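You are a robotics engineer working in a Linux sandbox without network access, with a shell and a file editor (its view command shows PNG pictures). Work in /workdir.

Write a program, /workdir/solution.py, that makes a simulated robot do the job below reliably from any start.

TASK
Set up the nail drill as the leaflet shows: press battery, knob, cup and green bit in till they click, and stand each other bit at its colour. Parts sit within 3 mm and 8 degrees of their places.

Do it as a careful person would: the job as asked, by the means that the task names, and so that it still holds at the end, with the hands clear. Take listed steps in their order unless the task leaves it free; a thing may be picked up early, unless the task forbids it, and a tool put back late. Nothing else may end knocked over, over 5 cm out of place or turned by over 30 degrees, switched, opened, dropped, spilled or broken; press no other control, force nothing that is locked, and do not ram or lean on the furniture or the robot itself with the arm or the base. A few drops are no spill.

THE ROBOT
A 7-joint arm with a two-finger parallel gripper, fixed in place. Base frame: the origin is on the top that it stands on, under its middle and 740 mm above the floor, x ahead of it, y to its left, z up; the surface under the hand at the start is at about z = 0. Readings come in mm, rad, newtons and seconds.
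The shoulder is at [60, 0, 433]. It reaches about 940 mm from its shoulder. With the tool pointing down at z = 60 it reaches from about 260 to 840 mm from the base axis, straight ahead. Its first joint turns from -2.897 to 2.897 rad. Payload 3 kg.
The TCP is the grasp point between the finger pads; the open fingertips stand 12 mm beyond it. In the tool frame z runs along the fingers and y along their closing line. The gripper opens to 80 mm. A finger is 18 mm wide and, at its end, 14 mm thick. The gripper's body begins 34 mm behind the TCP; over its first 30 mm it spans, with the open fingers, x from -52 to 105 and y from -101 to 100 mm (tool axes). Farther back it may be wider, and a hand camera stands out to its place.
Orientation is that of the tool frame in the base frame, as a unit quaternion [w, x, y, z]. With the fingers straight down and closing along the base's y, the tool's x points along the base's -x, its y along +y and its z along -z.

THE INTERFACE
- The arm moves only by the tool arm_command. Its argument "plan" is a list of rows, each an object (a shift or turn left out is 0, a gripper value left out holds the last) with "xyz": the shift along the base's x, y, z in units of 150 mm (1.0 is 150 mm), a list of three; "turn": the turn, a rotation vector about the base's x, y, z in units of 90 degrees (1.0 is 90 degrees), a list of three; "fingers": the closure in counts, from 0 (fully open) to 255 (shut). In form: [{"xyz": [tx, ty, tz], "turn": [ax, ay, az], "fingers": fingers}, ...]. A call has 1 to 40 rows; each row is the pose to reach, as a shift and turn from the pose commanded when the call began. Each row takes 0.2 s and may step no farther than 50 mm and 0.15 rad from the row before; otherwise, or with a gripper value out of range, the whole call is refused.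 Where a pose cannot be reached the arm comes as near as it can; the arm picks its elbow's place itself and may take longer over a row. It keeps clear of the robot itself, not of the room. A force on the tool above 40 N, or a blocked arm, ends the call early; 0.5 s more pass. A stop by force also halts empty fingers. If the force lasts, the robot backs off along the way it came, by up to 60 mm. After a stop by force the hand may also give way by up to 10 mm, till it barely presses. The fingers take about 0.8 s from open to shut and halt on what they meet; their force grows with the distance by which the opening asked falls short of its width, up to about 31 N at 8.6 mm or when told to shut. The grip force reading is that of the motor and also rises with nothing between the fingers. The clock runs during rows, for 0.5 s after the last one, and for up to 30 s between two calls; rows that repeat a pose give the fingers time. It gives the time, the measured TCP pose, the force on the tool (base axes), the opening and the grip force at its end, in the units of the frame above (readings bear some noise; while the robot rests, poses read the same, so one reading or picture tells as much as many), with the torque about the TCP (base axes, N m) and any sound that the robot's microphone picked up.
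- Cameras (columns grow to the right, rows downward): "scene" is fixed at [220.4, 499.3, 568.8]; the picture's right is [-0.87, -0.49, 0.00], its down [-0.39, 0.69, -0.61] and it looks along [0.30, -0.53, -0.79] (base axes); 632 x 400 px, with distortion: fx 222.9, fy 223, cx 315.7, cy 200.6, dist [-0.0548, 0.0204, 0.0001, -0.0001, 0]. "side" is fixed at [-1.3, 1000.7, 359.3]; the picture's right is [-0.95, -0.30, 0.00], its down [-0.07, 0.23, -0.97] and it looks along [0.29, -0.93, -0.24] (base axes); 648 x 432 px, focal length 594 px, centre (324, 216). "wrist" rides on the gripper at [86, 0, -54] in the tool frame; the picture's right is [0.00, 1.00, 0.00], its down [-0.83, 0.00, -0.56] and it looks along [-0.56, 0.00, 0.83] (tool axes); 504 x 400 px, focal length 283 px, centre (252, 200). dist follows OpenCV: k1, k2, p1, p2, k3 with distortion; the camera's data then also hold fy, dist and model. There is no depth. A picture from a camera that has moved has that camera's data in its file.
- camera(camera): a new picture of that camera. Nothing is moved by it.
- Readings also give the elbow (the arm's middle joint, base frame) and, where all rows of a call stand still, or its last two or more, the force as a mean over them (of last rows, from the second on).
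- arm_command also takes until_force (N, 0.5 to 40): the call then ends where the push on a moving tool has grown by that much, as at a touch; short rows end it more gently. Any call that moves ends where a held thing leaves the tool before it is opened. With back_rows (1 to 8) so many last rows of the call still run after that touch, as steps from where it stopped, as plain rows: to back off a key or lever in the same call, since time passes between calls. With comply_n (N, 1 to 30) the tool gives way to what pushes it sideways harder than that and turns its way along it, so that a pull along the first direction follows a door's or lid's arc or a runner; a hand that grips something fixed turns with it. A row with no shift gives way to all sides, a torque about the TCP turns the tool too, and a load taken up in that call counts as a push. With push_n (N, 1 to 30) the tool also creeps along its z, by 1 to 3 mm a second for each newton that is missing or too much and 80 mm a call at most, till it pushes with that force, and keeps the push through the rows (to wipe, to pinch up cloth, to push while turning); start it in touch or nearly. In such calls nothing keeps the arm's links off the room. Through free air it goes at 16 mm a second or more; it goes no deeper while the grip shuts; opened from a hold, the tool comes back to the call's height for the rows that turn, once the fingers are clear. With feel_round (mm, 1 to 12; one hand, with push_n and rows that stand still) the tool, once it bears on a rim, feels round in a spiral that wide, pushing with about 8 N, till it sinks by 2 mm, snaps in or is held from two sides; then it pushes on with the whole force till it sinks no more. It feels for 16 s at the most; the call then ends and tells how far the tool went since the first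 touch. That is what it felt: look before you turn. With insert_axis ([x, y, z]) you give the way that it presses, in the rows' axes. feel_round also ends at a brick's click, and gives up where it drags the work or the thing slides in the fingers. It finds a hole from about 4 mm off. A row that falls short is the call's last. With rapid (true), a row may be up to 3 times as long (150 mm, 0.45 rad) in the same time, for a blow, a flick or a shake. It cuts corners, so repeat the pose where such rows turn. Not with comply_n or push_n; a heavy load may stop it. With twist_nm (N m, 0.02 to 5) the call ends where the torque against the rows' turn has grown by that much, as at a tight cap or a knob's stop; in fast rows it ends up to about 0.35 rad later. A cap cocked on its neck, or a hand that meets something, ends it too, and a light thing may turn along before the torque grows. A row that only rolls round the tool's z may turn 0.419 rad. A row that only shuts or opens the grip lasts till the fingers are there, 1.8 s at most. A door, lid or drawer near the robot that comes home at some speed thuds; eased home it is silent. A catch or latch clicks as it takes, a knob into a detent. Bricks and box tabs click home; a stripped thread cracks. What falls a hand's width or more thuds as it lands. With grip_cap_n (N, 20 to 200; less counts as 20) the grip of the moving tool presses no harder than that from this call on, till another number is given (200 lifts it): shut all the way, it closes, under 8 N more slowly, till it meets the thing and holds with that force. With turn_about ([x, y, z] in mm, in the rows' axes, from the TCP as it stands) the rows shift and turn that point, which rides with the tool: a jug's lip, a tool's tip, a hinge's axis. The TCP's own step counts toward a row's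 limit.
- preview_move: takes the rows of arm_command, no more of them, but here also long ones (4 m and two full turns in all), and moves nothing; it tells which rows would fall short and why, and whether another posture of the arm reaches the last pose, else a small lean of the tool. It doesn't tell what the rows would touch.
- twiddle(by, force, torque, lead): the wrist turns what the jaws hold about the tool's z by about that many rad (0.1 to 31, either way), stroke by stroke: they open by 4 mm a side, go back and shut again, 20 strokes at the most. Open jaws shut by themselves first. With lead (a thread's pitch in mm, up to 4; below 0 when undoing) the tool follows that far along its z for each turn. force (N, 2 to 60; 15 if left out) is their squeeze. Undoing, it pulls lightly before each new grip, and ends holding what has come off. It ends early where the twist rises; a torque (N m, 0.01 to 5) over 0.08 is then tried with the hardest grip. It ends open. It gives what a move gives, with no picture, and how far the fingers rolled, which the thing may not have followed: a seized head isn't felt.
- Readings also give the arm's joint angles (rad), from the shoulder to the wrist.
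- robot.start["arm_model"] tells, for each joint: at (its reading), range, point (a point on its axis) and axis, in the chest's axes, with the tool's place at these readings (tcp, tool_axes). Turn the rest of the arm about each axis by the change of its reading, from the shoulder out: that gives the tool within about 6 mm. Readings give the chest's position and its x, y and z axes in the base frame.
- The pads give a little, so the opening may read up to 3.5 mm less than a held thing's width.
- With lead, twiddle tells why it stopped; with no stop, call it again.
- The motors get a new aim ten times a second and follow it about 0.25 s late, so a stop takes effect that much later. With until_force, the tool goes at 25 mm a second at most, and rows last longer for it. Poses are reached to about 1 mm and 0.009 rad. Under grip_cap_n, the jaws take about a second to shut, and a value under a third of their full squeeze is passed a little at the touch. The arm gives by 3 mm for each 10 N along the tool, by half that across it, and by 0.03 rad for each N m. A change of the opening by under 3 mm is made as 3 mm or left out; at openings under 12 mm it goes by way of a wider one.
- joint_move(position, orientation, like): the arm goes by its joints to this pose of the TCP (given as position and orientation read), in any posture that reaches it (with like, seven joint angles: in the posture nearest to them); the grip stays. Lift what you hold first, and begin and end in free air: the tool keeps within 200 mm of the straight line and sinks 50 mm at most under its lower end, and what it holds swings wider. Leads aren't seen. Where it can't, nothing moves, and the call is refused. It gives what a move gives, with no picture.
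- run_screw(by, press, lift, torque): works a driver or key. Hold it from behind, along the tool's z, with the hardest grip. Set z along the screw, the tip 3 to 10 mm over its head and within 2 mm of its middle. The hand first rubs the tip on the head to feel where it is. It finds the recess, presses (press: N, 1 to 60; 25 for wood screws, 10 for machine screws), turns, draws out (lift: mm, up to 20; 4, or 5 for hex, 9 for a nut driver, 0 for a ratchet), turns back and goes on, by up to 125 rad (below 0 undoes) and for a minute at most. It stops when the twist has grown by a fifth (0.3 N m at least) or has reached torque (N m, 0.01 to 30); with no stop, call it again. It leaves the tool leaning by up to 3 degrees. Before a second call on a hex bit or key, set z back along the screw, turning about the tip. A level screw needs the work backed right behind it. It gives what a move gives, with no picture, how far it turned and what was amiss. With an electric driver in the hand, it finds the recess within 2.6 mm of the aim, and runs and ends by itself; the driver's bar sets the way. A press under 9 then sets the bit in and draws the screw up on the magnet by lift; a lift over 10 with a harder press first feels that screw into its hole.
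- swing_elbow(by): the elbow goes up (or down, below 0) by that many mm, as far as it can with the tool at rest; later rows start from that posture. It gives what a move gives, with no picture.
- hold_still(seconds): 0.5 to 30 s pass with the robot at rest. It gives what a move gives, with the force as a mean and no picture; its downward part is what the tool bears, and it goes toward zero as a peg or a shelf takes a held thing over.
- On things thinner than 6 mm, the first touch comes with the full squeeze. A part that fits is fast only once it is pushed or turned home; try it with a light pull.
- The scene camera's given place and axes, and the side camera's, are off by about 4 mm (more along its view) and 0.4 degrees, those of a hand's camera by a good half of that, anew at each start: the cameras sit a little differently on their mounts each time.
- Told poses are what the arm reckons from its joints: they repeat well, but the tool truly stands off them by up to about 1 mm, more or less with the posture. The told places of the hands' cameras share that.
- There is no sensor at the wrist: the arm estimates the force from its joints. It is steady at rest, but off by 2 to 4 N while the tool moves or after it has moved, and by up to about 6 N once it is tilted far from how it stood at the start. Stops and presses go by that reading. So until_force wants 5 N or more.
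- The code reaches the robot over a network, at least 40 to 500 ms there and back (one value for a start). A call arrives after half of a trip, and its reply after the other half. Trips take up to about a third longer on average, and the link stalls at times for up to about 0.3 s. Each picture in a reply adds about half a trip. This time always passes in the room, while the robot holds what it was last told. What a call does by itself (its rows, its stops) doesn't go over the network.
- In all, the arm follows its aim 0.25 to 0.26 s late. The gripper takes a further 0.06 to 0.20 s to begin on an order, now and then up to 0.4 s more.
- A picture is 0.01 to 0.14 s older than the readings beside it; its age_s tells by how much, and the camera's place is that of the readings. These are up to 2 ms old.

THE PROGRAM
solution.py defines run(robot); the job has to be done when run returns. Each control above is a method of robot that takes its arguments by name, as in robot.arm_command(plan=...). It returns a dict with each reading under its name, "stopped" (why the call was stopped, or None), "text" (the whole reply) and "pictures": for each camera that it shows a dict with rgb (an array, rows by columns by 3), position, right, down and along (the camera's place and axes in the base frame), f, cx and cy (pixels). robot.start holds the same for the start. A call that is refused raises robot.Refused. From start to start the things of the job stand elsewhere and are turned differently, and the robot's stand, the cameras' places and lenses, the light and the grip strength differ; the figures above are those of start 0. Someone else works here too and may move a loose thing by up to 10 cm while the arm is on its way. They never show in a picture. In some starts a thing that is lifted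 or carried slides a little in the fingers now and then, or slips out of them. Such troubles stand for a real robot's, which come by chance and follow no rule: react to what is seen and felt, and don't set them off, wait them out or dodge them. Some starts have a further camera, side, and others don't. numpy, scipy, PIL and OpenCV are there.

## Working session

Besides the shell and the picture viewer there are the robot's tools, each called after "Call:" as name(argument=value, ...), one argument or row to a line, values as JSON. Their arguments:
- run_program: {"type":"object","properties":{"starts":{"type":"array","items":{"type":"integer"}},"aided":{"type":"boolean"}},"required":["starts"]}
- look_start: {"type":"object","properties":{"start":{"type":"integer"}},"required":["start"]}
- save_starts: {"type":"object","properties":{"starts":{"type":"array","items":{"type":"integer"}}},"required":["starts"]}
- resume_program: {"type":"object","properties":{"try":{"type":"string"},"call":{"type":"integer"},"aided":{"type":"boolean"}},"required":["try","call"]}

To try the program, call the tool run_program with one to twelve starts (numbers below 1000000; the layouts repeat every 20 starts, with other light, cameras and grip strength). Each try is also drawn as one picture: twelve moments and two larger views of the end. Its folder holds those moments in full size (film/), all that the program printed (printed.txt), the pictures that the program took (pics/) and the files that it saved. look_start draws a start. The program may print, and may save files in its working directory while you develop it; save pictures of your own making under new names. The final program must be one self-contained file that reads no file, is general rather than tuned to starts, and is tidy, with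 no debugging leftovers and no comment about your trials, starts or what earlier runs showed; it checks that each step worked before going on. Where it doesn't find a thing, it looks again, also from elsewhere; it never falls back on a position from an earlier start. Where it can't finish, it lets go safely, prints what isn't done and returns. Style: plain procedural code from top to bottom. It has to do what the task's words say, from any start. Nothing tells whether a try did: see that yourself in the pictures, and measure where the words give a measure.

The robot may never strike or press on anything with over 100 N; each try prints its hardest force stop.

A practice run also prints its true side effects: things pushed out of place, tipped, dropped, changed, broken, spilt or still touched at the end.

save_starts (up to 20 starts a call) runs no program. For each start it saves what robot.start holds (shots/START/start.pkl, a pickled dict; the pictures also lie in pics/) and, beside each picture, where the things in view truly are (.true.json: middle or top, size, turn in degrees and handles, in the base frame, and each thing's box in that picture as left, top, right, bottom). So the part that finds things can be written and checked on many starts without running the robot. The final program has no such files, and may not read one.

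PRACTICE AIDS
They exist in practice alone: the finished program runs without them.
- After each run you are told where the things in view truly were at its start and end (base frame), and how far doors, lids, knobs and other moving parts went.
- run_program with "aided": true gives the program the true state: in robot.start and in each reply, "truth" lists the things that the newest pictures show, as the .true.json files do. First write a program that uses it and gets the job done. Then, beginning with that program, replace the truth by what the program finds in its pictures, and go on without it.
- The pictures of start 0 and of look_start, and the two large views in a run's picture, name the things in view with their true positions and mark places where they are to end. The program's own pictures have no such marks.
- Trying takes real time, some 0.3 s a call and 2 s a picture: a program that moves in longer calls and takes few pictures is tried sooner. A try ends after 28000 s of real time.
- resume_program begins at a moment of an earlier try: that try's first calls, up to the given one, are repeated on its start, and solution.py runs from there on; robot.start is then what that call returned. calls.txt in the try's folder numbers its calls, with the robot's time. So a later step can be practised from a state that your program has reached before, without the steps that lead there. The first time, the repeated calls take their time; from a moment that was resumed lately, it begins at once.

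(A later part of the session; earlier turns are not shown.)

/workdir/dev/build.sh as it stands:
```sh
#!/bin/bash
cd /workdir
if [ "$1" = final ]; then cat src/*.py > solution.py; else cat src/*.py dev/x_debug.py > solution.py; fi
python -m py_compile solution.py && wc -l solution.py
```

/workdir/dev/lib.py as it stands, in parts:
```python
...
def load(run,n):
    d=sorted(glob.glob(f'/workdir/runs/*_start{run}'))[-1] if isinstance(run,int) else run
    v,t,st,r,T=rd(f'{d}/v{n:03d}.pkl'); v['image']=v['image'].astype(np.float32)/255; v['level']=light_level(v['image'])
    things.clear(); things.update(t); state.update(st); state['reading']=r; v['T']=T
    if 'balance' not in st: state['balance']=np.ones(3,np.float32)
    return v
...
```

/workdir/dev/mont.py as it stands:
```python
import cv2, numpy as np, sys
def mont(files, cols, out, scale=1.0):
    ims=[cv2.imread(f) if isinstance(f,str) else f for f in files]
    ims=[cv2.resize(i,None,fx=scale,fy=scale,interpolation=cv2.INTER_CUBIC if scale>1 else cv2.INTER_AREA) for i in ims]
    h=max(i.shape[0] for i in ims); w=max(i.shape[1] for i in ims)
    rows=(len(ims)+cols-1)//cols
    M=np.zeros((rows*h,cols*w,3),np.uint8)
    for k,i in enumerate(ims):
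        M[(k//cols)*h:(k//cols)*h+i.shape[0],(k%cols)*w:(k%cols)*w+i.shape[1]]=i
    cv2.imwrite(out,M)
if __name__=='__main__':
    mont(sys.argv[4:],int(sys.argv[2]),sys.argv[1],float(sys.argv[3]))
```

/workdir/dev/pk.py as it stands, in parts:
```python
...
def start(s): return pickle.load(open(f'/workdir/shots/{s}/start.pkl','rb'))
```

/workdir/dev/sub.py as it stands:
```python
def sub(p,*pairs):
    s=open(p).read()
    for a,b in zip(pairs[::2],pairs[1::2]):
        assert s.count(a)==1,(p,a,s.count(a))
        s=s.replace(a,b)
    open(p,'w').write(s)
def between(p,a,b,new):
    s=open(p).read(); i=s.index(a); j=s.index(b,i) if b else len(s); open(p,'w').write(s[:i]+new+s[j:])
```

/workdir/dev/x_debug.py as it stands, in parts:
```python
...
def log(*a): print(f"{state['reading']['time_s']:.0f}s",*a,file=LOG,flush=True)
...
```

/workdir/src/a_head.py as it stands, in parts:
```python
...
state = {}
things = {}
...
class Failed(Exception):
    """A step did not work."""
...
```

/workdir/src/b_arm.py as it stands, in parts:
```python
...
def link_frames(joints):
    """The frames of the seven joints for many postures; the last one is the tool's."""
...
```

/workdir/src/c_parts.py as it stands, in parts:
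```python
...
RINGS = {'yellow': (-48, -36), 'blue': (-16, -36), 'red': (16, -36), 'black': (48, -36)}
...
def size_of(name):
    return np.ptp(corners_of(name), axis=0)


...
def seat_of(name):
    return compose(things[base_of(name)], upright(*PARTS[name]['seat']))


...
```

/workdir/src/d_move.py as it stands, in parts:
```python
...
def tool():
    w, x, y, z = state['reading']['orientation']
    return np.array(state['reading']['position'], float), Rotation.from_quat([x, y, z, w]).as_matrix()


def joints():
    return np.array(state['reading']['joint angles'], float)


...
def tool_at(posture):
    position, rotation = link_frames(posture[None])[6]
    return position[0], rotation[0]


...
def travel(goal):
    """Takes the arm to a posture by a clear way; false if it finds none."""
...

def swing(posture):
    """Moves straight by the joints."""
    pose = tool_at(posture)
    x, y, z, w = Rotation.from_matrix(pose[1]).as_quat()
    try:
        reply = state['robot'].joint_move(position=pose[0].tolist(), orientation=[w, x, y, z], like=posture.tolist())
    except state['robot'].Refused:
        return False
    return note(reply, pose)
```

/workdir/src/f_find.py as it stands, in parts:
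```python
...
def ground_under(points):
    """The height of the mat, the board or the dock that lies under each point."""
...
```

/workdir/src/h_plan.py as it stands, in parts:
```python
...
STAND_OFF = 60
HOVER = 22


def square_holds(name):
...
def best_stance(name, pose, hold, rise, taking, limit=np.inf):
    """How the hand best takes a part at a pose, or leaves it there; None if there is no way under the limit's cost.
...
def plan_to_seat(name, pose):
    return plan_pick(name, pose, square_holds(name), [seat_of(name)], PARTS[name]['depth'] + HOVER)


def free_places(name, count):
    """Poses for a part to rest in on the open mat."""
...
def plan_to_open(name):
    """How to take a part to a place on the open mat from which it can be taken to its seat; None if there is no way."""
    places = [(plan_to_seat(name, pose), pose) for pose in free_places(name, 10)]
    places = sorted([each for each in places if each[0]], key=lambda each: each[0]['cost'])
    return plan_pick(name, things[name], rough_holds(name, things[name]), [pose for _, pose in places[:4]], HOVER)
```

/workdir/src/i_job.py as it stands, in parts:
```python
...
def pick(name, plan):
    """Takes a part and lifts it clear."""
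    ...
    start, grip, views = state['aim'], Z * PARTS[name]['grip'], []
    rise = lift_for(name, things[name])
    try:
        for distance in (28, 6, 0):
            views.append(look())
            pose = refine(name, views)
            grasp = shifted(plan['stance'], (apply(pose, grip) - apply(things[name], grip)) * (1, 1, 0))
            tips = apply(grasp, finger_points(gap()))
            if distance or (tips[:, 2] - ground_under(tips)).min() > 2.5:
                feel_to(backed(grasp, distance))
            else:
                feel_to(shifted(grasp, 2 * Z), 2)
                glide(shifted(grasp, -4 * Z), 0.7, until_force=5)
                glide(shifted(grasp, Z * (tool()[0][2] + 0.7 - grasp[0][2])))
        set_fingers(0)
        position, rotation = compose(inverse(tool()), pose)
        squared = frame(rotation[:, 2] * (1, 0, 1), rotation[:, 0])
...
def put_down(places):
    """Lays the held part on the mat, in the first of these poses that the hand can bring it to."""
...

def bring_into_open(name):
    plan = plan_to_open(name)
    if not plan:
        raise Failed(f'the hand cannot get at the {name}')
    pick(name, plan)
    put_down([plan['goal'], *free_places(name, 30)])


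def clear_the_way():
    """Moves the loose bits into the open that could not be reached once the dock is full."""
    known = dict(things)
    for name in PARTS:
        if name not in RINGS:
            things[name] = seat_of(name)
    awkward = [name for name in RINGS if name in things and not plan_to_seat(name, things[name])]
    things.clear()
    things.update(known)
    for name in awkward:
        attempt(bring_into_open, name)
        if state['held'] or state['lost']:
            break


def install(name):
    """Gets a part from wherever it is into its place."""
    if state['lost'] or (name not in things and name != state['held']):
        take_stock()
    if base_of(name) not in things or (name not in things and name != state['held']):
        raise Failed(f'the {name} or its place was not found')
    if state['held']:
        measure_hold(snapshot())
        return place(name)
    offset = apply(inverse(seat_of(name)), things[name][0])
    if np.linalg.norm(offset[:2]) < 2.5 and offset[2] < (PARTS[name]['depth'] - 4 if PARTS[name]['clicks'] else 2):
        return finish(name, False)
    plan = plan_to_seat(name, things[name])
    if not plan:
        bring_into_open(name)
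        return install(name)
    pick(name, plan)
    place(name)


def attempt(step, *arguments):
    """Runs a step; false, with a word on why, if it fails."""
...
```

Call:
run_program(
  starts=[225,208],
  aided=true,
)

```text
start 225: the program ran to its end; ended at 589 s after 326 calls; force stops 0; side effects: drill bit green is still touched; picture: runs/013_start225/film.png
truly, at the start (base frame, mm): nail drill dock middle [315.0, 203.0, 26.0], turned -43.0 degrees; drill handpiece middle [340.0, 383.0, 59.0], turned 90.0 degrees; polishing bit middle [320.0, -114.0, 28.0], turned 95.0 degrees; polishing bit middle [194.0, -44.0, 29.0], turned 95.0 degrees; polishing bit middle [352.0, -30.0, 29.0], turned 95.0 degrees; polishing bit middle [273.0, -37.0, 27.0], turned 95.0 degrees; drill battery pack middle [220.0, 453.0, 49.0], turned -70.0 degrees; speed knob middle [245.0, 378.0, 29.0], turned 90.0 degrees; handpiece cup middle [427.0, 398.0, 15.0], turned 76.0 degrees; polishing bit middle [235.0, -120.0, 30.0], turned 95.0 degrees; nail drill leaflet middle [556.0, 45.0, 133.0], turned -97.0 degrees; nail drill parts board middle [277.0, -77.0, 10.0], turned -85.0 degrees
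truly, at the end (base frame, mm): nail drill dock middle [314.0, 203.0, 26.0], turned -43.0 degrees; drill handpiece middle [371.0, 181.0, 99.0], turned 152.0 degrees; polishing bit middle [320.0, -114.0, 28.0], turned 95.0 degrees; polishing bit middle [194.0, -44.0, 29.0], turned 95.0 degrees; polishing bit middle [352.0, -30.0, 29.0], turned 95.0 degrees; polishing bit middle [273.0, -37.0, 27.0], turned 95.0 degrees; drill battery pack middle [288.0, 257.0, 44.0], turned -43.0 degrees; speed knob middle [328.0, 217.0, 49.0], turned -87.0 degrees; handpiece cup middle [370.0, 181.0, 50.0], turned -94.0 degrees; polishing bit middle [239.0, -125.0, 123.0], turned 95.0 degrees; nail drill parts board middle [277.0, -77.0, 10.0], turned -85.0 degrees; nail drill leaflet middle [556.0, 45.0, 133.0], turned -97.0 degrees
Trouble: the handpiece slipped out of the fingers.
Trouble: the arm found no way.
Trouble: the arm found no way.
Trouble: there was no place to put the green down.
Trouble: the arm found no way.
Trouble: the arm found no way.
Trouble: there was no place to put the green down.
Trouble: the arm found no way.
Trouble: the arm found no way.
Trouble: there was no place to put the green down.
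Not done: green, black, red, blue, yellow
cpu 93 pictures 82

start 208: the program ran to its end; ended at 480 s after 329 calls; force stops 0; side effects: drill bit green is still touched; picture: runs/013_start208/film.png
truly, at the start (base frame, mm): nail drill dock middle [318.0, 162.0, 26.0], turned 87.0 degrees; drill handpiece middle [317.0, 367.0, 59.0], turned 97.0 degrees; polishing bit middle [310.0, -135.0, 28.0], turned 95.0 degrees; polishing bit middle [183.0, -64.0, 29.0], turned 95.0 degrees; polishing bit middle [341.0, -51.0, 29.0], turned 95.0 degrees; polishing bit middle [268.0, 27.0, 4.0], turned 139.0 degrees; drill battery pack middle [190.0, 422.0, 49.0], turned -63.0 degrees; speed knob middle [224.0, 351.0, 29.0], turned 97.0 degrees; handpiece cup middle [304.0, 441.0, 30.0], turned 97.0 degrees; polishing bit middle [224.0, -141.0, 30.0], turned 95.0 degrees; nail drill parts board middle [254.0, 395.0, 10.0], turned -83.0 degrees; nail drill leaflet middle [569.0, 76.0, 133.0], turned -91.0 degrees
truly, at the end (base frame, mm): nail drill dock middle [318.0, 162.0, 26.0], turned 87.0 degrees; drill handpiece middle [299.0, 219.0, 99.0], turned 77.0 degrees; polishing bit middle [310.0, -135.0, 28.0], turned 95.0 degrees; polishing bit middle [183.0, -64.0, 29.0], turned 95.0 degrees; polishing bit middle [341.0, -51.0, 29.0], turned 95.0 degrees; drill battery pack middle [294.0, 107.0, 44.0], turned -93.0 degrees; speed knob middle [298.0, 163.0, 49.0], turned -70.0 degrees; handpiece cup middle [299.0, 219.0, 50.0], turned 66.0 degrees; polishing bit middle [233.0, -135.0, 122.0], turned 95.0 degrees; nail drill parts board middle [266.0, -97.0, 10.0], turned -85.0 degrees; nail drill leaflet middle [569.0, 76.0, 133.0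], turned -91.0 degrees
Trouble: the arm found no way.
Trouble: the arm found no way.
Trouble: there was no place to put the green down.
Trouble: the arm found no way.
Trouble: the arm found no way.
Trouble: there was no place to put the green down.
Trouble: the arm found no way.
Trouble: the arm found no way.
Trouble: there was no place to put the green down.
Not done: green, black, red, blue, yellow
cpu 121 pictures 77
```

```bash
cd /workdir && cat > dev/lg.sh <<'E'
#!/bin/bash
# lg.sh START [from-pattern]
d=$(ls -d /workdir/runs/*_start$1 | tail -1)
sed -e 's/stopped: stopped in row \([0-9]*\): the force on the tool changed by as much as was asked; the commanded pose now lies on the row.s line, as far along as the tool got/TOUCH r\1/' -e 's/ heard: None//' -e 's/arm_command //' -e 's/ cpu[0-3] / /' -e 's/  */ /g' -e 's/\[ /[/g' $d/log.txt | grep -v "plan_to_seat .* True$" | awk "/${2:-.}/{f=1} f" | cut -c1-190
E
chmod +x dev/lg.sh; dev/lg.sh 225 take_stock | head -130
```

```text
200s take_stock v29 c96 cpu42 
200s plan_to_seat yellow v29 c96 cost 1.5 slant 0 skew -0 at [320.1 -115.1 45.3] open 24 q [-0.1 0.4 -0. 2.8 1.5 0. 1.4] goal [254.9 208.8 21.4]
200s plan_to_seat blue v29 c96 cost 6.8 slant 15 skew 0 at [194.3 -44.1 41.2] open 26 q [-0.3 0.5 0.3 2.8 2.4 -0.2 0.8] goal [278.5 187.2 21.3]
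200s plan_to_seat red v29 c96 cost 1.6 slant 0 skew 0 at [351. -30.2 49.5] open 24 q [0.3 0.4 -0. 2.7 1.8 0. -0.9] goal [302.1 165.6 21.3]
200s plan_to_seat black v29 c96 cost 2.8 slant 8 skew -0 at [273.6 -37.2 44. ] open 27 q [-0.1 0.5 -0.3 2.7 -2.3 -0.2 -0.8] goal [325.7 144. 21.3]
200s plan_to_seat battery v29 c96 cost 0.2 slant -0 skew 0 at [219.8 453.1 71.5] open 35 q [1.2 0.4 0. 2.4 -0. 0.3 -0.7] goal [288.1 257. 13.4]
218s refine battery v30 c101 [219.6 453.3 18.7] err [-0.4 0.4 -1.4] tilt 0:0
221s refine battery v31 c103 [219.7 453.3 19. ] err [-0.3 0.3 -1.2] tilt 0:0
224s refine battery v32 c105 [219.8 452.7 19.6] err [-0.2 -0.3 -0.6] tilt 0:0
232s grasped grip@[0.3 0. 4.2] tip@[0. 0. 52.2]
232s measure_hold v33 c110 grip@[0.2 0.3 4.6] tip@[-1.2 0.3 52.6] slant -1.6 side 0.1 gap 20.6 err [-0.4 0.4 -1.3] tilt 1:0
232s pick battery v33 c110 
236s refine dock v34 c112 [314.8 203.3 39.5] err [-0.2 0.3 -0.5] tilt 0:0
236s measure_hold v34 c112 grip@[0. 0.2 3.9] tip@[-1.4 0.2 51.9] slant -1.7 side -0.1 gap 20.6 err [0.1 -0. -1.2] tilt 0:1
240s refine dock v35 c114 [314.9 203. 39.3] err [-0.1 0. -0.7] tilt 0:0
240s measure_hold v35 c114 grip@[0.2 0.2 4.4] tip@[-0.4 -0.1 52.4] slant -0.8 side 0.4 gap 20.6 err [-0.4 0.1 -1.2] tilt 1:1
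243s refine dock v36 c116 [314.8 203.2 39.4] err [-0.2 0.2 -0.6] tilt 0:0
243s measure_hold v36 c116 grip@[0.2 0.5 4.4] tip@[-0.8 0.1 52.3] slant -1.2 side 0.4 gap 20.6 err [-0.7 0.2 -0.3] tilt 0:1
246s call 119 TOUCH r12 F [0.3, -1.2, 2.2] at [288.3, 258.3, 81.4] gap 20.6
267s call 135 stopped: None heard: snap F [-1.4, -0.8, 8.0] at [288.5, 257.9, 66.8] gap 20.6
268s push_in battery v36 c135 True left [0.1 0.2 1.1] F [-1.4, -0.8, 8.0] snap
274s offset_from_seat battery v37 c139 0.5704918879493057 err [-0.7 -0.8 -1.8] tilt 0:1
274s place battery v37 c139 
274s plan_to_seat knob v37 c139 cpu4 cost 6.7 slant -0 skew -0 at [244.9 378. 34.2] open 44 q [1.1 0.5 0. 2.6 -0. 0.1 1.4] goal [328.3 217.9 39.4]
288s refine knob v38 c144 [244.6 377.6 19.1] err [-0.4 -0.4 -0.8] tilt 0:0
291s refine knob v39 c146 [244.5 377.8 19.4] err [-0.5 -0.2 -0.5] tilt 0:0
294s refine knob v40 c148 [244.3 377.7 19.6] err [-0.7 -0.3 -0.3] tilt 0:0
296s call 150 TOUCH r9 F [0.6, -2.8, 1.4] at [244.1, 378.0, 32.2] gap 43.6
306s grasped grip@[-0. 0. 2.] tip@[-0. -0. 13.]
306s measure_hold v41 c155 grip@[0. -0.8 2.3] tip@[0.2 -0.8 13.3] slant 0.7 side 0.1 gap 28.2 err [-0.2 -0.5 -0.7] tilt 0:0
306s pick knob v41 c155 
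318s refine dock v42 c161 [314.9 203. 39.4] err [-0.1 0. -0.6] tilt 0:0
318s measure_hold v42 c161 grip@[-0.3 0.1 2. ] tip@[-0.2 0.1 13. ] slant 0.5 side 0.2 gap 28.2 err [0.1 0.2 -0.2] tilt 0:1
322s refine dock v43 c163 [314.9 203. 39.5] err [-0.1 0. -0.5] tilt 0:0
322s measure_hold v43 c163 grip@[-0.3 0. 1.8] tip@[-0.2 0. 12.8] slant 0.5 side 0.2 gap 28.2 err [0.3 -0.1 -0.2] tilt 0:0
325s refine dock v44 c165 [314.8 203. 39.5] err [-0.2 -0. -0.5] tilt 0:0
325s measure_hold v44 c165 grip@[-0.3 0.3 1.8] tip@[-0.1 0.2 12.8] slant 0.6 side 0.4 gap 28.2 err [-0.2 -0.3 -0.5] tilt 0:0
329s call 168 TOUCH r11 F [1.3, -0.6, 2.5] at [329.1, 217.8, 53.9] gap 28.2
332s call 169 stopped: None heard: snap F [-2.7, -2.8, 3.6] at [328.7, 217.4, 52.9] gap 28.2
335s push_in knob v44 c169 True left [0. -0.6 0.5] F [-2.7, -2.8, 3.6] snap
342s offset_from_seat knob v45 c173 0.027347931423932437 err [0.3 -0.3 -0.4] tilt 0:0
342s place knob v45 c173 cpu4 
342s plan_to_seat cup v45 c173 cost 17.3 slant -67 skew -0 at [415.3 402.9 24.5] open 44 q [1.2 0.7 -0.2 2. -0.5 0.6 1.8] goal [371. 181.4 27.6]
358s refine cup v46 c180 [447.6 390.9 13.6] err [-0.2 -0.2 -1. ] tilt 89:91
361s refine cup v47 c182 [448.6 390.4 13.4] err [0.8 -0.6 -1.5] tilt 90:91
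364s refine cup v48 c184 [448.4 390.6 13.4] err [0.5 -0.5 -1.3] tilt 89:91
366s call 186 TOUCH r8 F [0.1, -2.3, 1.8] at [416.3, 402.7, 23.7] gap 44.0
376s grasped grip@[2.1 0. 10. ] tip@[-28.3 0. 22.8]
376s measure_hold v49 c191 grip@[1.8 -0.4 11.2] tip@[-28.2 -0.4 24.9] slant -65.5 side -0.0 gap 28.4 err [1. -1.2 -1.9] tilt 88:91
376s SLID from grasped grip@[2.1 0. 10. ] tip@[-28.3 0. 22.8]
376s pick cup v49 c191 
390s refine dock v50 c197 [313.7 202.4 39.2] err [-1.3 -0.6 -0.8] tilt 0:0
390s measure_hold v50 c197 grip@[1.8 -0.7 10.6] tip@[-27.2 -0.4 26.3] slant -61.6 side -0.5 gap 28.4 err [-0.6 1.8 -1.4] tilt 4:3
393s refine dock v51 c199 [313.8 202.4 38.9] err [-1.2 -0.6 -1.1] tilt 0:0
393s measure_hold v51 c199 grip@[1.3 -0.2 10.5] tip@[-28.3 0.1 25.1] slant -63.9 side -0.6 gap 28.4 err [0.1 0.7 -1. ] tilt 2:7
396s refine dock v52 c201 [313.8 202.4 39.1] err [-1.2 -0.6 -0.9] tilt 0:0
396s measure_hold v52 c201 grip@[1.5 -0.7 10.6] tip@[-27.8 -0.4 25.7] slant -62.8 side -0.4 gap 28.4 err [-0.2 2. -1.3] tilt 1:5
400s call 204 TOUCH r4 F [-0.2, -0.7, 2.4] at [370.8, 170.3, 75.2] gap 28.4
404s push_in cup v52 c206 False left [0.2 -0.2 11.5] F [-0.1, -1.0, 9.2] 
405s measure_hold v53 c208 grip@[1.4 -0.4 10.5] tip@[-28.1 -0.2 25.3] slant -63.3 side -0.4 gap 28.4 err [0. 1.7 -0.8] tilt 0:6
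408s call 210 TOUCH r6 F [-0.7, -1.4, 1.7] at [370.7, 173.4, 73.9] gap 28.4
423s call 222 stopped: None heard: snap F [2.7, -0.2, 9.4] at [370.4, 172.7, 63.8] gap 28.4
424s push_in cup v53 c222 True left [0.1 0.4 0.2] F [2.7, -0.2, 9.4] snap
431s offset_from_seat cup v54 c226 0.5480782455978215 err [-1.1 -1.2 -2. ] tilt 0:3
431s place cup v54 c226 cpu4 
431s plan_to_seat handpiece v54 c226 cost 0.6 slant 0 skew -0 at [339.7 383. 88. ] open 34 q [0.9 0.4 -0. 2.5 -0. 0.3 0.7] goal [369.9 180.8 43.1]
445s refine handpiece v55 c233 [340.1 382.8 3.8] err [0.1 -0.2 -0.4] tilt 0:0
448s refine handpiece v56 c235 [340. 382.8 3.4] err [0.2 -0.2 -0.7] tilt 0:0
451s refine handpiece v57 c237 [339.8 382.7 3.8] err [-0.1 -0.3 -0.3] tilt 0:0
458s call 241 stopped: stopped in row 6: the held thing left the tool; the commanded pose is now the measured one F [1.2, -0.9, -1.4] at [340.1, 382.4, 141.6] gap 0.0
460s pick handpiece RAISED Failed('the handpiece slipped out of the fingers') v 57 call 241
476s survey v62 c252 [50, 15, -20, -55, 85]
486s inspect handpiece v64 c256 (True, 'err [-0.3 -0.4 -0.2] tilt 0:0')
486s take_stock v64 c256 cpu5 
486s plan_to_seat handpiece v64 c256 cost 0.7 slant 0 skew 0 at [339.7 382.5 88. ] open 34 q [0.9 0.4 0. 2.5 0. 0.3 -1.2] goal [369.9 180.8 43.1]
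497s refine handpiece v65 c261 [339.7 383.2 3.7] err [-0.3 0.2 -0.5] tilt 0:0
500s refine handpiece v66 c263 [339.8 383.3 3. ] err [-0.4 0.6 -1.2] tilt 0:0
503s refine handpiece v67 c265 [339.9 383. 4. ] err [-0.1 0. -0.2] tilt 0:0
513s grasped grip@[0.2 0. 3.8] tip@[0.5 -0. 83.8]
513s measure_hold v68 c270 grip@[0.2 -0.1 3.8] tip@[0.8 -0.1 83.8] slant 0.4 side 0.0 gap 17.0 err [-0.4 -0.2 0.1] tilt 0:0
513s pick handpiece v68 c270 
518s refine dock v69 c272 [313.9 202.4 39.3] err [-0.1 -0.6 -0.7] tilt 0:0
518s measure_hold v69 c272 grip@[0.2 -0.1 3.9] tip@[0.5 -0.2 83.9] slant 0.2 side 0.1 gap 17.0 err [-0. 0.2 -0.1] tilt 0:0
522s refine dock v70 c274 [313.9 202.5 39.3] err [-0.1 -0.5 -0.7] tilt 0:0
522s measure_hold v70 c274 grip@[0.1 -0.1 3.7] tip@[0.5 -0.2 83.7] slant 0.3 side 0.1 gap 17.0 err [0.3 0.4 -0.4] tilt 0:0
525s refine dock v71 c276 [313.9 202.5 39.4] err [-0.1 -0.5 -0.6] tilt 0:0
525s measure_hold v71 c276 grip@[-0. -0.1 3.5] tip@[0.7 -0.3 83.5] slant 0.5 side 0.1 gap 17.0 err [0.1 -0.6 -0.3] tilt 0:0
535s push_in handpiece v71 c279 True left [0.3 -0.3 0.8] F [-0.4, -2.3, 6.5] 
535s offset_from_seat handpiece v72 c280 1.0081272142464286 err [-0.9 -0.1 -0.8] tilt 0:0
542s offset_from_seat handpiece v73 c284 0.37728617758830296 err [-0.9 -0.1 -0.8] tilt 0:0
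542s place handpiece v73 c284 cpu5 
542s plan_to_seat green v73 c284 cost 1.4 slant 7 skew -0 at [235.2 -120.9 44.5] open 24 q [-0.5 0.5 -0.4 2.7 -2.4 -0.2 -0.8] goal [370.1 180.9 137.4]
554s refine green v74 c290 [234.8 -120.6 4.4] err [-0.1 -0.8 -1.1] tilt 0:0
557s refine green v75 c292 [235.2 -120.8 5.3] err [0.5 -1.2 -0.2] tilt 1:0
560s refine green v76 c294 [234.9 -120.3 4.7] err [0.1 -0.6 -0.8] tilt 1:0
569s grasped grip@[0.2 0. 3.8] tip@[4.4 0. 39.5]
569s measure_hold v77 c299 grip@[0.3 0.1 3.8] tip@[4.6 0.1 39.6] slant 6.9 side 0.0 gap 8.8 err [-0. 0.2 -0.6] tilt 1:0
569s pick green v77 c299 
572s REFUSED joint_move it found no way there; nothing moved
572s REFUSED joint_move it found no way there; nothing moved
572s REFUSED joint_move it found no way there; nothing moved
572s place green RAISED Failed('the arm found no way') v 77 call 303
572s measure_hold v78 c304 grip@[0.2 0.1 3.8] tip@[4.6 0.1 39.5] slant 7.0 side -0.0 gap 8.8 err [-0.5 0. -0.6] tilt 1:0
572s REFUSED joint_move it found no way there; nothing moved
572s REFUSED joint_move it found no way there; nothing moved
572s REFUSED joint_move it found no way there; nothing moved
572s place green RAISED Failed('the arm found no way') v 78 call 307
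572s put_down RAISED Failed('there was no place to put the green down') v 78 call 307
572s measure_hold v79 c308 grip@[0.2 0.1 3.7] tip@[4.6 0.1 39.4] slant 7.0 side -0.0 gap 8.8 err [-0.6 0. -0.5] tilt 1:0
572s REFUSED joint_move it found no way there; nothing moved
572s REFUSED joint_move it found no way there; nothing moved
572s REFUSED joint_move it found no way there; nothing moved
572s place green RAISED Failed('the arm found no way') v 79 call 311
572s measure_hold v80 c312 grip@[0.2 0.1 3.7] tip@[4.6 0.1 39.4] slant 7.1 side 0.0 gap 8.8 err [-0.5 0. -0.5] tilt 0:0
572s REFUSED joint_move it found no way there; nothing moved
572s REFUSED joint_move it found no way there; nothing moved
572s REFUSED joint_move it found no way there; nothing moved
572s place green RAISED Failed('the arm found no way') v 80 call 315
572s put_down RAISED Failed('there was no place to put the green down') v 80 call 315
572s measure_hold v81 c316 grip@[0.2 0.1 3.7] tip@[4.6 0.1 39.4] slant 7.1 side -0.0 gap 8.8 err [-0.5 0. -0.5] tilt 0:0
572s REFUSED joint_move it found no way there; nothing moved
572s REFUSED joint_move it found no way there; nothing moved
572s REFUSED joint_move it found no way there; nothing moved
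572s place green RAISED Failed('the arm found no way') v 81 call 319
572s measure_hold v82 c320 grip@[0.2 0.1 3.7] tip@[4.6 0.1 39.4] slant 7.0 side -0.0 gap 8.8 err [-0.6 0. -0.5] tilt 1:0
572s REFUSED joint_move it found no way there; nothing moved
572s REFUSED joint_move it found no way there; nothing moved
572s REFUSED joint_move it found no way there; nothing moved
572s place green RAISED Failed('the arm found no way') v 82 call 323
572s put_down RAISED Failed('there was no place to put the green down') v 82 call 323
```

```bash
cd /workdir && cat > dev/t13.py <<'E'
exec(open('/workdir/dev/lib.py').read())
for s,n in ((225,77),(208,72)):
    v=load(s,n); print(state['held'],joints(),tool()[0])
    plan=best_stance('green',seat_of('green'),state['hold'],16+HOVER,False); print(plan['posture'],tool_at(plan['posture'])[0])
    def swing(q): print('swing',q,tool_at(q)[0]); path=link_frames(np.linspace(joints(),q,9))[6][0]; print(path.round()); raise SystemExit
    try: travel(plan['posture'])
    except SystemExit: pass
E
python dev/t13.py; grep -h "REFUSED" runs/013_start208/log.txt | sort | uniq -c | head -3; grep -c REFUSED runs/011*/log.txt; grep -h "joint angles" -r runs/013_start225/calls.txt | head -2
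```

```text
green [-0.45  0.47 -0.39  2.68 -2.33 -0.24 -0.84] [ 239.3 -125.   107.7]
[ 0.58 -0.04 -0.05  2.78 -0.01  0.52 -3.16] [370.26 181.03 215.11]
swing [-0.26  0.39 -0.55  2.68 -2.45 -0.32 -0.68] [ 238.99 -124.93  137.99]
[[ 239. -125.  108.]
 [ 239. -125.  112.]
 [ 239. -125.  115.]
 [ 239. -125.  119.]
 [ 239. -125.  123.]
 [ 239. -125.  127.]
 [ 239. -125.  130.]
 [ 239. -125.  134.]
 [ 239. -125.  138.]]
green [-0.42  0.49  0.26  2.76  1.93 -0.31  0.52] [ 233.1 -135.6  107.4]
[ 0.59 -0.08  0.16  2.79  0.02  0.69 -3.16] [299.12 219.7  216.75]
swing [-0.58  0.41  0.38  2.74  2.15 -0.39  0.24] [ 232.77 -135.22  137.16]
[[ 233. -135.  107.]
 [ 233. -135.  111.]
 [ 233. -136.  115.]
 [ 233. -136.  118.]
 [ 233. -136.  122.]
 [ 233. -136.  126.]
 [ 233. -136.  130.]
 [ 233. -136.  133.]
 [ 233. -135.  137.]]
     21 473s   REFUSED joint_move it found no way there; nothing moved
runs/011_start202/log.txt:0
runs/011_start205/log.txt:0
```

```bash
cd /workdir && cat > dev/x_probe.py <<'E'


np.set_printoptions(suppress=True,linewidth=170,precision=2)
def run(robot):
    state.update(robot=robot, reading=robot.start, heard='', held=None, hold=None, walls=[])
    state['aim'] = tool(); q0=joints(); print(q0,tool()[0])
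    def t(q,tag=''):
        pose=tool_at(q); x,y,z,w=Rotation.from_matrix(pose[1]).as_quat()
        try: r=robot.joint_move(position=pose[0].tolist(),orientation=[w,x,y,z],like=q.tolist()); state['reading']=r; print(tag,q,pose[0],'OK',joints()); return True
        except robot.Refused as e: print(tag,q,pose[0],'NO',e); return False
    t(np.array([-0.26,0.39,-0.55,2.68,-2.45,-0.32,-0.68]))
    t(q0,'same')
    for k,d in ((1,-.06),(5,-.04),(5,-.08),(5,-.12),(5,-.2),(4,-.15),(2,-.15),(6,.3)):
        q=q0.copy(); q[1]-=.08; q[k]+=d
        if t(q,f'j{k}'): t(q0,'   back')
    print([ (j['range']) for j in robot.start['arm_model']['joints']] if 'arm_model' in robot.start and 'joints' in robot.start['arm_model'] else robot.start.get('arm_model'))
E
cat src/*.py dev/x_probe.py > solution.py; sed -n 296,304p runs/013_start225/calls.txt
```

```text
296 563.7 s arm_command
297 566.2 s arm_command
298 568.7 s arm_command
299 569.1 s camera
300 571.5 s joint_move
301 573.4 s camera
302 576.0 s camera
303 578.7 s camera
304 581.6 s camera
```

Call:
resume_program(
  try="013_start225",
  call=299,
)

```text
start 225: the program ran to its end; ended at 594 s after 18 calls; force stops 0; side effects: drill bit green is still touched; picture: runs/014_start225/film.png
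truly, at the start (base frame, mm): nail drill dock middle [315.0, 203.0, 26.0], turned -43.0 degrees; drill handpiece middle [340.0, 383.0, 59.0], turned 90.0 degrees; polishing bit middle [320.0, -114.0, 28.0], turned 95.0 degrees; polishing bit middle [194.0, -44.0, 29.0], turned 95.0 degrees; polishing bit middle [352.0, -30.0, 29.0], turned 95.0 degrees; polishing bit middle [273.0, -37.0, 27.0], turned 95.0 degrees; drill battery pack middle [220.0, 453.0, 49.0], turned -70.0 degrees; speed knob middle [245.0, 378.0, 29.0], turned 90.0 degrees; handpiece cup middle [427.0, 398.0, 15.0], turned 76.0 degrees; polishing bit middle [235.0, -120.0, 30.0], turned 95.0 degrees; nail drill leaflet middle [556.0, 45.0, 133.0], turned -97.0 degrees; nail drill parts board middle [277.0, -77.0, 10.0], turned -85.0 degrees
truly, at the end (base frame, mm): nail drill dock middle [314.0, 203.0, 26.0], turned -43.0 degrees; drill handpiece middle [371.0, 181.0, 99.0], turned 152.0 degrees; polishing bit middle [320.0, -114.0, 28.0], turned 95.0 degrees; polishing bit middle [194.0, -44.0, 29.0], turned 95.0 degrees; polishing bit middle [352.0, -30.0, 29.0], turned 95.0 degrees; polishing bit middle [273.0, -37.0, 27.0], turned 95.0 degrees; drill battery pack middle [288.0, 257.0, 44.0], turned -43.0 degrees; speed knob middle [328.0, 217.0, 49.0], turned -87.0 degrees; handpiece cup middle [370.0, 181.0, 50.0], turned -94.0 degrees; polishing bit middle [238.0, -125.0, 93.0], turned 95.0 degrees; nail drill parts board middle [277.0, -77.0, 10.0], turned -85.0 degrees; nail drill leaflet middle [556.0, 45.0, 133.0], turned -97.0 degrees
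45  0.47 -0.4   2.68 -2.3  -0.23 -0.88]
j5 [-0.45  0.39 -0.39  2.68 -2.33 -0.27 -0.84] [ 262.01 -128.1   129.72] OK [-0.41  0.39 -0.43  2.68 -2.31 -0.28 -0.86]
   back [-0.45  0.47 -0.39  2.68 -2.33 -0.23 -0.84] [ 238.63 -125.06  107.32] OK [-0.45  0.47 -0.4   2.68 -2.29 -0.24 -0.89]
j5 [-0.45  0.39 -0.39  2.68 -2.33 -0.31 -0.84] [ 262.56 -120.31  134.19] OK [-0.42  0.39 -0.42  2.68 -2.3  -0.33 -0.87]
   back [-0.45  0.47 -0.39  2.68 -2.33 -0.23 -0.84] [ 238.63 -125.06  107.32] OK [-0.45  0.47 -0.41  2.69 -2.28 -0.23 -0.89]
j5 [-0.45  0.39 -0.39  2.68 -2.33 -0.35 -0.84] [ 263.12 -112.71  138.97] OK [-0.41  0.39 -0.43  2.68 -2.3  -0.36 -0.86]
   back [-0.45  0.47 -0.39  2.68 -2.33 -0.23 -0.84] [ 238.63 -125.06  107.32] OK [-0.43  0.47 -0.42  2.69 -2.27 -0.24 -0.89]
j5 [-0.45  0.39 -0.39  2.68 -2.33 -0.43 -0.84] [264.21 -98.12 149.43] OK [-0.42  0.39 -0.43  2.69 -2.29 -0.44 -0.89]
   back [-0.45  0.47 -0.39  2.68 -2.33 -0.23 -0.84] [ 238.63 -125.06  107.32] OK [-0.42  0.47 -0.43  2.69 -2.27 -0.24 -0.91]
j4 [-0.45  0.39 -0.39  2.68 -2.48 -0.23 -0.84] [ 241.45 -136.41  126.34] OK [-0.4   0.39 -0.46  2.7  -2.36 -0.24 -0.97]
   back [-0.45  0.47 -0.39  2.68 -2.33 -0.23 -0.84] [ 238.63 -125.06  107.32] OK [-0.41  0.47 -0.44  2.69 -2.26 -0.25 -0.91]
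j2 [-0.45  0.39 -0.54  2.68 -2.33 -0.23 -0.84] [ 232.09 -177.7   128.98] OK [-0.44  0.39 -0.56  2.69 -2.29 -0.24 -0.89]
   back [-0.45  0.47 -0.39  2.68 -2.33 -0.23 -0.84] [ 238.63 -125.06  107.32] OK [-0.42  0.47 -0.43  2.7  -2.25 -0.24 -0.93]
j6 [-0.45  0.39 -0.39  2.68 -2.33 -0.23 -0.54] [ 261.45 -136.05  125.56] OK [-0.45  0.39 -0.39  2.69 -2.31 -0.23 -0.56]
   back [-0.45  0.47 -0.39  2.68 -2.33 -0.23 -0.84] [ 238.63 -125.06  107.32] OK [-0.49  0.47 -0.34  2.66 -2.42 -0.23 -0.72]
{'at': [0.09268, -0.3269, 0.03159, 2.7091, 0.01449, 0.75922, 0.11257], 'range': [[-2.86234, 2.86234], [-1.72788, 1.72788], [-2.86234, 2.86234], [0.10472, 3.03687], [-2.86234, 2.86234], [-0.57596, 3.12414], [-3.64774, 2.07694]], 'point': [[60.0, 0.0, 0.0], [60.0, 0.0, 0.0], [-41.0, -9.4, 299.3], [36.5, 0.4, 325.8], [358.5, 37.8, 104.0], [358.5, 37.8, 104.0], [445.9, 47.6, -3.0]], 'axis': [[0.0, 0.0, 1.0], [-0.0925, 0.9957, 0.0], [-0.3198, -0.0297, 0.947], [-0.1222, 0.9925, -0.0101], [0.6841, 0.0768, -0.7253], [-0.1118, 0.9937, -0.0001], [0.0001, -0.0001, -1.0]], 'slides': [False, False, False, False, False, False, False], 'tcp': [446.0, 47.6, -103.0], 'tool_axes': [[-1.0, 0.0005, -0.0001], [0.0005, 1.0, -0.0001], [0.0001, -0.0001, -1.0]]}
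```

```bash
cd /workdir && head -5 runs/014_start225/printed.txt | cut -c1-200; cat runs/014_start225/calls.txt | tail -20 | head -5
```

```text
[-0.45  0.47 -0.39  2.68 -2.33 -0.23 -0.84] [ 239.3 -124.9  107.7]
 [-0.26  0.39 -0.55  2.68 -2.45 -0.32 -0.68] [ 242.41 -127.19  138.21] OK [-0.23  0.4  -0.59  2.69 -2.42 -0.33 -0.71]
same [-0.45  0.47 -0.39  2.68 -2.33 -0.23 -0.84] [ 238.63 -125.06  107.32] OK [-0.45  0.47 -0.4   2.68 -2.31 -0.23 -0.87]
j1 [-0.45  0.33 -0.39  2.68 -2.33 -0.23 -0.84] [ 277.67 -143.87  140.54] OK [-0.44  0.33 -0.41  2.68 -2.3  -0.24 -0.87]
   back [-0.45  0.47 -0.39  2.68 -2.33 -0.23 -0.84] [ 238.63 -125.06  107.32] OK [-0.45  0.47 -0.4   2.68 -2.3  -0.23 -0.88]
298 568.7 s arm_command
299 569.1 s camera
300 570.7 s joint_move
301 572.2 s joint_move
302 573.6 s joint_move
```

```bash
cd /workdir && cat > dev/t13.py <<'E'
exec(open('/workdir/dev/lib.py').read())
for d,n in (('/workdir/runs/013_start225',78),('/workdir/runs/013_start208',74)):
    v=load(d,n); print(state['held'],joints(),tool()[0])
    plan=best_stance('green',seat_of('green'),state['hold'],16+HOVER,False); print(plan['posture'],tool_at(plan['posture'])[0])
    def swing(q): print('swing',q,tool_at(q)[0],tool_at(q)[1][:,2]); path=link_frames(np.linspace(joints(),q,5))[6][0]; print(path.round()); raise SystemExit
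    try: travel(plan['posture'])
    except SystemExit: pass
E
python dev/t13.py
```

```text
green [-0.23  0.4  -0.58  2.69 -2.42 -0.33 -0.72] [ 238.8 -125.2  137.7]
[ 0.47 -0.04  0.05  2.79  0.12  0.51 -2.76] [370.26 180.99 215.2 ]
swing [ 0.12  0.18 -0.27  2.74 -1.15  0.09 -1.74] [443.79  -4.65 171.04] [ 0.17 -0.15 -0.97]
[[ 238. -125.  138.]
 [ 314. -102.  136.]
 [ 375.  -74.  144.]
 [ 418.  -42.  157.]
 [ 444.   -5.  171.]]
green [-0.59  0.41  0.39  2.74  2.15 -0.39  0.25] [ 233.3 -134.9  137. ]
[ 0.73 -0.1  -0.04  2.83  0.3   0.63 -2.68] [299.42 218.61 216.5 ]
swing [ 0.04  0.14  0.2   2.75  1.21  0.18 -1.19] [435.99  49.46 177.21] [ 0.14  0.23 -0.96]
[[ 233. -135.  137.]
 [ 306. -124.  136.]
 [ 371.  -85.  144.]
 [ 417.  -23.  159.]
 [ 436.   49.  177.]]
```

```bash
cd /workdir && python - <<'E'
s=open('dev/x_probe.py').read()
s=s[:s.index("    t(np.array([-0.26")]+'''    m=np.array([ 0.12,0.18,-0.27,2.74,-1.15,0.09,-1.74]); g=np.array([0.47,-0.04,0.05,2.79,0.12,0.51,-2.76])
    for tag,q in (('mid',m),('quarter',(m+q0)/2),('3/4',(m+g)/2),('up',m+[0,-.2,0,0,0,0,0]),('q6',m+[0,0,0,0,0,.3,0]),('q7',m+[0,0,0,0,0,0,1]),('goal',g)):
        if t(q,tag): t(q0,'   back')
'''
open('dev/x_probe.py','w').write(s)
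E
cat src/*.py dev/x_probe.py > solution.py
```

```text
(no output)
```

Call:
resume_program(
  try="013_start225",
  call=300,
)

```text
start 225: the program ran to its end; ended at 578 s after 8 calls; force stops 0; side effects: drill bit green is still touched; picture: runs/015_start225/film.png
truly, at the start (base frame, mm): nail drill dock middle [315.0, 203.0, 26.0], turned -43.0 degrees; drill handpiece middle [340.0, 383.0, 59.0], turned 90.0 degrees; polishing bit middle [320.0, -114.0, 28.0], turned 95.0 degrees; polishing bit middle [194.0, -44.0, 29.0], turned 95.0 degrees; polishing bit middle [352.0, -30.0, 29.0], turned 95.0 degrees; polishing bit middle [273.0, -37.0, 27.0], turned 95.0 degrees; drill battery pack middle [220.0, 453.0, 49.0], turned -70.0 degrees; speed knob middle [245.0, 378.0, 29.0], turned 90.0 degrees; handpiece cup middle [427.0, 398.0, 15.0], turned 76.0 degrees; polishing bit middle [235.0, -120.0, 30.0], turned 95.0 degrees; nail drill leaflet middle [556.0, 45.0, 133.0], turned -97.0 degrees; nail drill parts board middle [277.0, -77.0, 10.0], turned -85.0 degrees
truly, at the end (base frame, mm): nail drill dock middle [314.0, 203.0, 26.0], turned -43.0 degrees; drill handpiece middle [371.0, 181.0, 99.0], turned 152.0 degrees; polishing bit middle [320.0, -114.0, 28.0], turned 95.0 degrees; polishing bit middle [194.0, -44.0, 29.0], turned 95.0 degrees; polishing bit middle [352.0, -30.0, 29.0], turned 95.0 degrees; polishing bit middle [273.0, -37.0, 27.0], turned 95.0 degrees; drill battery pack middle [288.0, 257.0, 44.0], turned -43.0 degrees; speed knob middle [328.0, 217.0, 49.0], turned -87.0 degrees; handpiece cup middle [370.0, 181.0, 50.0], turned -94.0 degrees; polishing bit middle [238.0, -125.0,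 123.0], turned 95.0 degrees; nail drill parts board middle [277.0, -77.0, 10.0], turned -85.0 degrees; nail drill leaflet middle [556.0, 45.0, 133.0], turned -97.0 degrees
[-0.23  0.4  -0.58  2.69 -2.42 -0.33 -0.72] [ 238.9 -125.3  137.8]
mid [ 0.12  0.18 -0.27  2.74 -1.15  0.09 -1.74] [442.17  -5.09 169.71] NO it found no way there; nothing moved
quarter [-0.06  0.29 -0.43  2.72 -1.79 -0.12 -1.23] [373.77 -74.03 143.44] OK [-0.07  0.29 -0.41  2.72 -1.77 -0.12 -1.24]
   back [-0.23  0.4  -0.58  2.69 -2.42 -0.33 -0.72] [ 238.21 -125.42  137.75] OK [-0.23  0.4  -0.59  2.7  -2.4  -0.33 -0.74]
3/4 [ 0.29  0.07 -0.11  2.77 -0.51  0.3  -2.25] [437.24  80.31 194.03] NO it found no way there; nothing moved
up [ 0.12 -0.02 -0.27  2.74 -1.15  0.09 -1.74] [486.61   0.27 250.22] NO it found no way there; nothing moved
q6 [ 0.12  0.18 -0.27  2.74 -1.15  0.39 -1.74] [409.57 -62.25 155.94] NO it found no way there; nothing moved
q7 [ 0.12  0.18 -0.27  2.74 -1.15  0.09 -0.74] [442.17  -5.09 169.71] NO it found no way there; nothing moved
goal [ 0.47 -0.04  0.05  2.79  0.12  0.51 -2.76] [367.46 178.86 212.7 ] NO it found no way there; nothing moved
```

```bash
cd /workdir && python - <<'E'
s=open('dev/x_probe.py').read()
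s=s[:s.index("    for tag,q in")]+'''    for f in np.arange(.25,1.01,.083): t(q0+(g-q0)*f,f'{f:.2f}')
    print('far back'); t(m,'mid'); t(q0,'start')
    robot.arm_command(plan=[{'fingers':0}]*5); print('open')
    t(q0,'start'); t(m,'mid'); t(q0,'start'); t(g,'goal')
'''
s=s.replace("print(tag,q,pose[0],'OK',joints())","print(tag,pose[0].round(),'OK',joints()-q)").replace("print(tag,q,pose[0],'NO',e)","print(tag,q,'NO')")
open('dev/x_probe.py','w').write(s)
E
cat src/*.py dev/x_probe.py > solution.py
```

```text
(no output)
```

Call:
resume_program(
  try="013_start225",
  call=300,
)

```text
start 225: the program ran to its end; ended at 606 s after 17 calls; force stops 0; side effects: none; picture: runs/016_start225/film.png
truly, at the start (base frame, mm): nail drill dock middle [315.0, 203.0, 26.0], turned -43.0 degrees; drill handpiece middle [340.0, 383.0, 59.0], turned 90.0 degrees; polishing bit middle [320.0, -114.0, 28.0], turned 95.0 degrees; polishing bit middle [194.0, -44.0, 29.0], turned 95.0 degrees; polishing bit middle [352.0, -30.0, 29.0], turned 95.0 degrees; polishing bit middle [273.0, -37.0, 27.0], turned 95.0 degrees; drill battery pack middle [220.0, 453.0, 49.0], turned -70.0 degrees; speed knob middle [245.0, 378.0, 29.0], turned 90.0 degrees; handpiece cup middle [427.0, 398.0, 15.0], turned 76.0 degrees; polishing bit middle [235.0, -120.0, 30.0], turned 95.0 degrees; nail drill leaflet middle [556.0, 45.0, 133.0], turned -97.0 degrees; nail drill parts board middle [277.0, -77.0, 10.0], turned -85.0 degrees
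truly, at the end (base frame, mm): nail drill dock middle [314.0, 203.0, 26.0], turned -43.0 degrees; drill handpiece middle [371.0, 181.0, 99.0], turned 152.0 degrees; polishing bit middle [320.0, -114.0, 28.0], turned 95.0 degrees; polishing bit middle [194.0, -44.0, 29.0], turned 95.0 degrees; polishing bit middle [352.0, -30.0, 29.0], turned 95.0 degrees; polishing bit middle [273.0, -37.0, 27.0], turned 95.0 degrees; drill battery pack middle [288.0, 257.0, 44.0], turned -43.0 degrees; speed knob middle [328.0, 217.0, 49.0], turned -87.0 degrees; handpiece cup middle [370.0, 181.0, 50.0], turned -94.0 degrees; polishing bit middle [362.0, 41.0, 5.0], turned 3.0 degrees; nail drill leaflet middle [556.0, 45.0, 133.0], turned -97.0 degrees; nail drill parts board middle [280.0, 418.0, 10.0], turned -90.0 degrees; nail drill parts board middle [277.0, -77.0, 10.0], turned -85.0 degrees
[-0.23  0.4  -0.58  2.69 -2.42 -0.33 -0.72] [ 238.9 -125.3  137.8]
0.25 [374. -74. 144.] OK [-0.01 -0.    0.01  0.    0.    0.   -0.  ]
0.33 [405. -53. 151.] OK [-0.01 -0.    0.01  0.01  0.02  0.   -0.03]
0.42 [427. -30. 160.] OK [-0.03 -0.    0.03 -0.   -0.01  0.01  0.01]
0.50 [442.  -5. 170.] OK [-0.    0.   -0.   -0.   -0.02 -0.    0.01]
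0.58 [448.  21. 179.] OK [-0.06 -0.    0.06 -0.   -0.01  0.01  0.01]
0.67 [447.  50. 187.] OK [-0.12 -0.    0.11 -0.   -0.02  0.01  0.01]
0.75 [437.  80. 194.] OK [-0.16 -0.    0.15 -0.   -0.03  0.01  0.02]
0.83 [421. 111. 200.] OK [-0.19  0.    0.18 -0.   -0.02  0.    0.01]
0.91 [398. 144. 206.] OK [-0.2  -0.    0.2   0.   -0.01 -0.    0.01]
1.00 [369. 178. 212.] OK [-0.19 -0.    0.19 -0.    0.01  0.   -0.01]
far back
mid [442.  -5. 170.] OK [ 0.02  0.   -0.02  0.    0.01 -0.01 -0.01]
start [-0.23  0.4  -0.58  2.69 -2.42 -0.33 -0.72] NO
open
start [ 238. -125.  138.] OK [-0.   -0.   -0.01  0.01  0.02  0.   -0.03]
mid [442.  -5. 170.] OK [-0.07 -0.    0.07 -0.   -0.    0.02  0.  ]
start [ 238. -125.  138.] OK [ 0.    0.   -0.01  0.01  0.03  0.   -0.04]
goal [367. 179. 213.] OK [-0.09  0.    0.09 -0.    0.01  0.01 -0.01]
```

```bash
cd /workdir && python - <<'E'
exec(open('dev/sub.py').read())
sub('src/d_move.py','''    """Moves straight by the joints."""''','''    """Moves straight by the joints; a move that is refused is made in halves."""''',
"""    except state['robot'].Refused:
        return False
""","""    except state['robot'].Refused:
        return halvings > 0 and swing((joints() + posture) / 2, halvings - 1) and swing(posture, halvings - 1)
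""","def swing(posture):","def swing(posture, halvings=3):")
sub('src/i_job.py',"if distance or (tips[:, 2] - ground_under(tips)).min() > 2.5:","if distance or size_of(name)[1] > 15 or (tips[:, 2] - ground_under(tips)).min() > 2.5:",
"""    plan = plan_to_seat(name, things[name])
    if not plan:
        bring_into_open(name)
        return install(name)
    pick(name, plan)
""","""    plan = plan_to_seat(name, things[name])
    if (not plan or plan['cost'] > AWKWARD) and bring_into_open(name):
        plan = name in things and plan_to_seat(name, things[name])
    if not plan:
        raise Failed(f'the hand cannot get at the {name}')
    pick(name, plan)
""",
"""def bring_into_open(name):
    plan = plan_to_open(name)
    if not plan:
        raise Failed(f'the hand cannot get at the {name}')
    pick(name, plan)
    put_down([plan['goal'], *free_places(name, 30)])
""",'''def bring_into_open(name):
    """Lays a part that does not stand upright where it is easier to take; false if the hand has no way to."""
    plan = things[name][1][2, 2] < 0.95 and plan_to_open(name)
    if plan:
        pick(name, plan)
        put_down([plan['goal'], *free_places(name, 30)])
    return bool(plan)
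''',
"""    awkward = [name for name in RINGS if name in things and not plan_to_seat(name, things[name])]
""","""    plans = {name: plan_to_seat(name, things[name]) for name in RINGS if name in things}
""","""    for name in awkward:
        attempt(bring_into_open, name)
        if state['held'] or state['lost']:
            break
""","""    for name, plan in plans.items():
        if (not plan or plan['cost'] > AWKWARD) and not state['held'] and not state['lost']:
            attempt(bring_into_open, name)
""")
sub('src/h_plan.py',"HOVER = 22\n","HOVER = 22\nAWKWARD = 12\n")
E
dev/build.sh
```

```text
1585 solution.py
```

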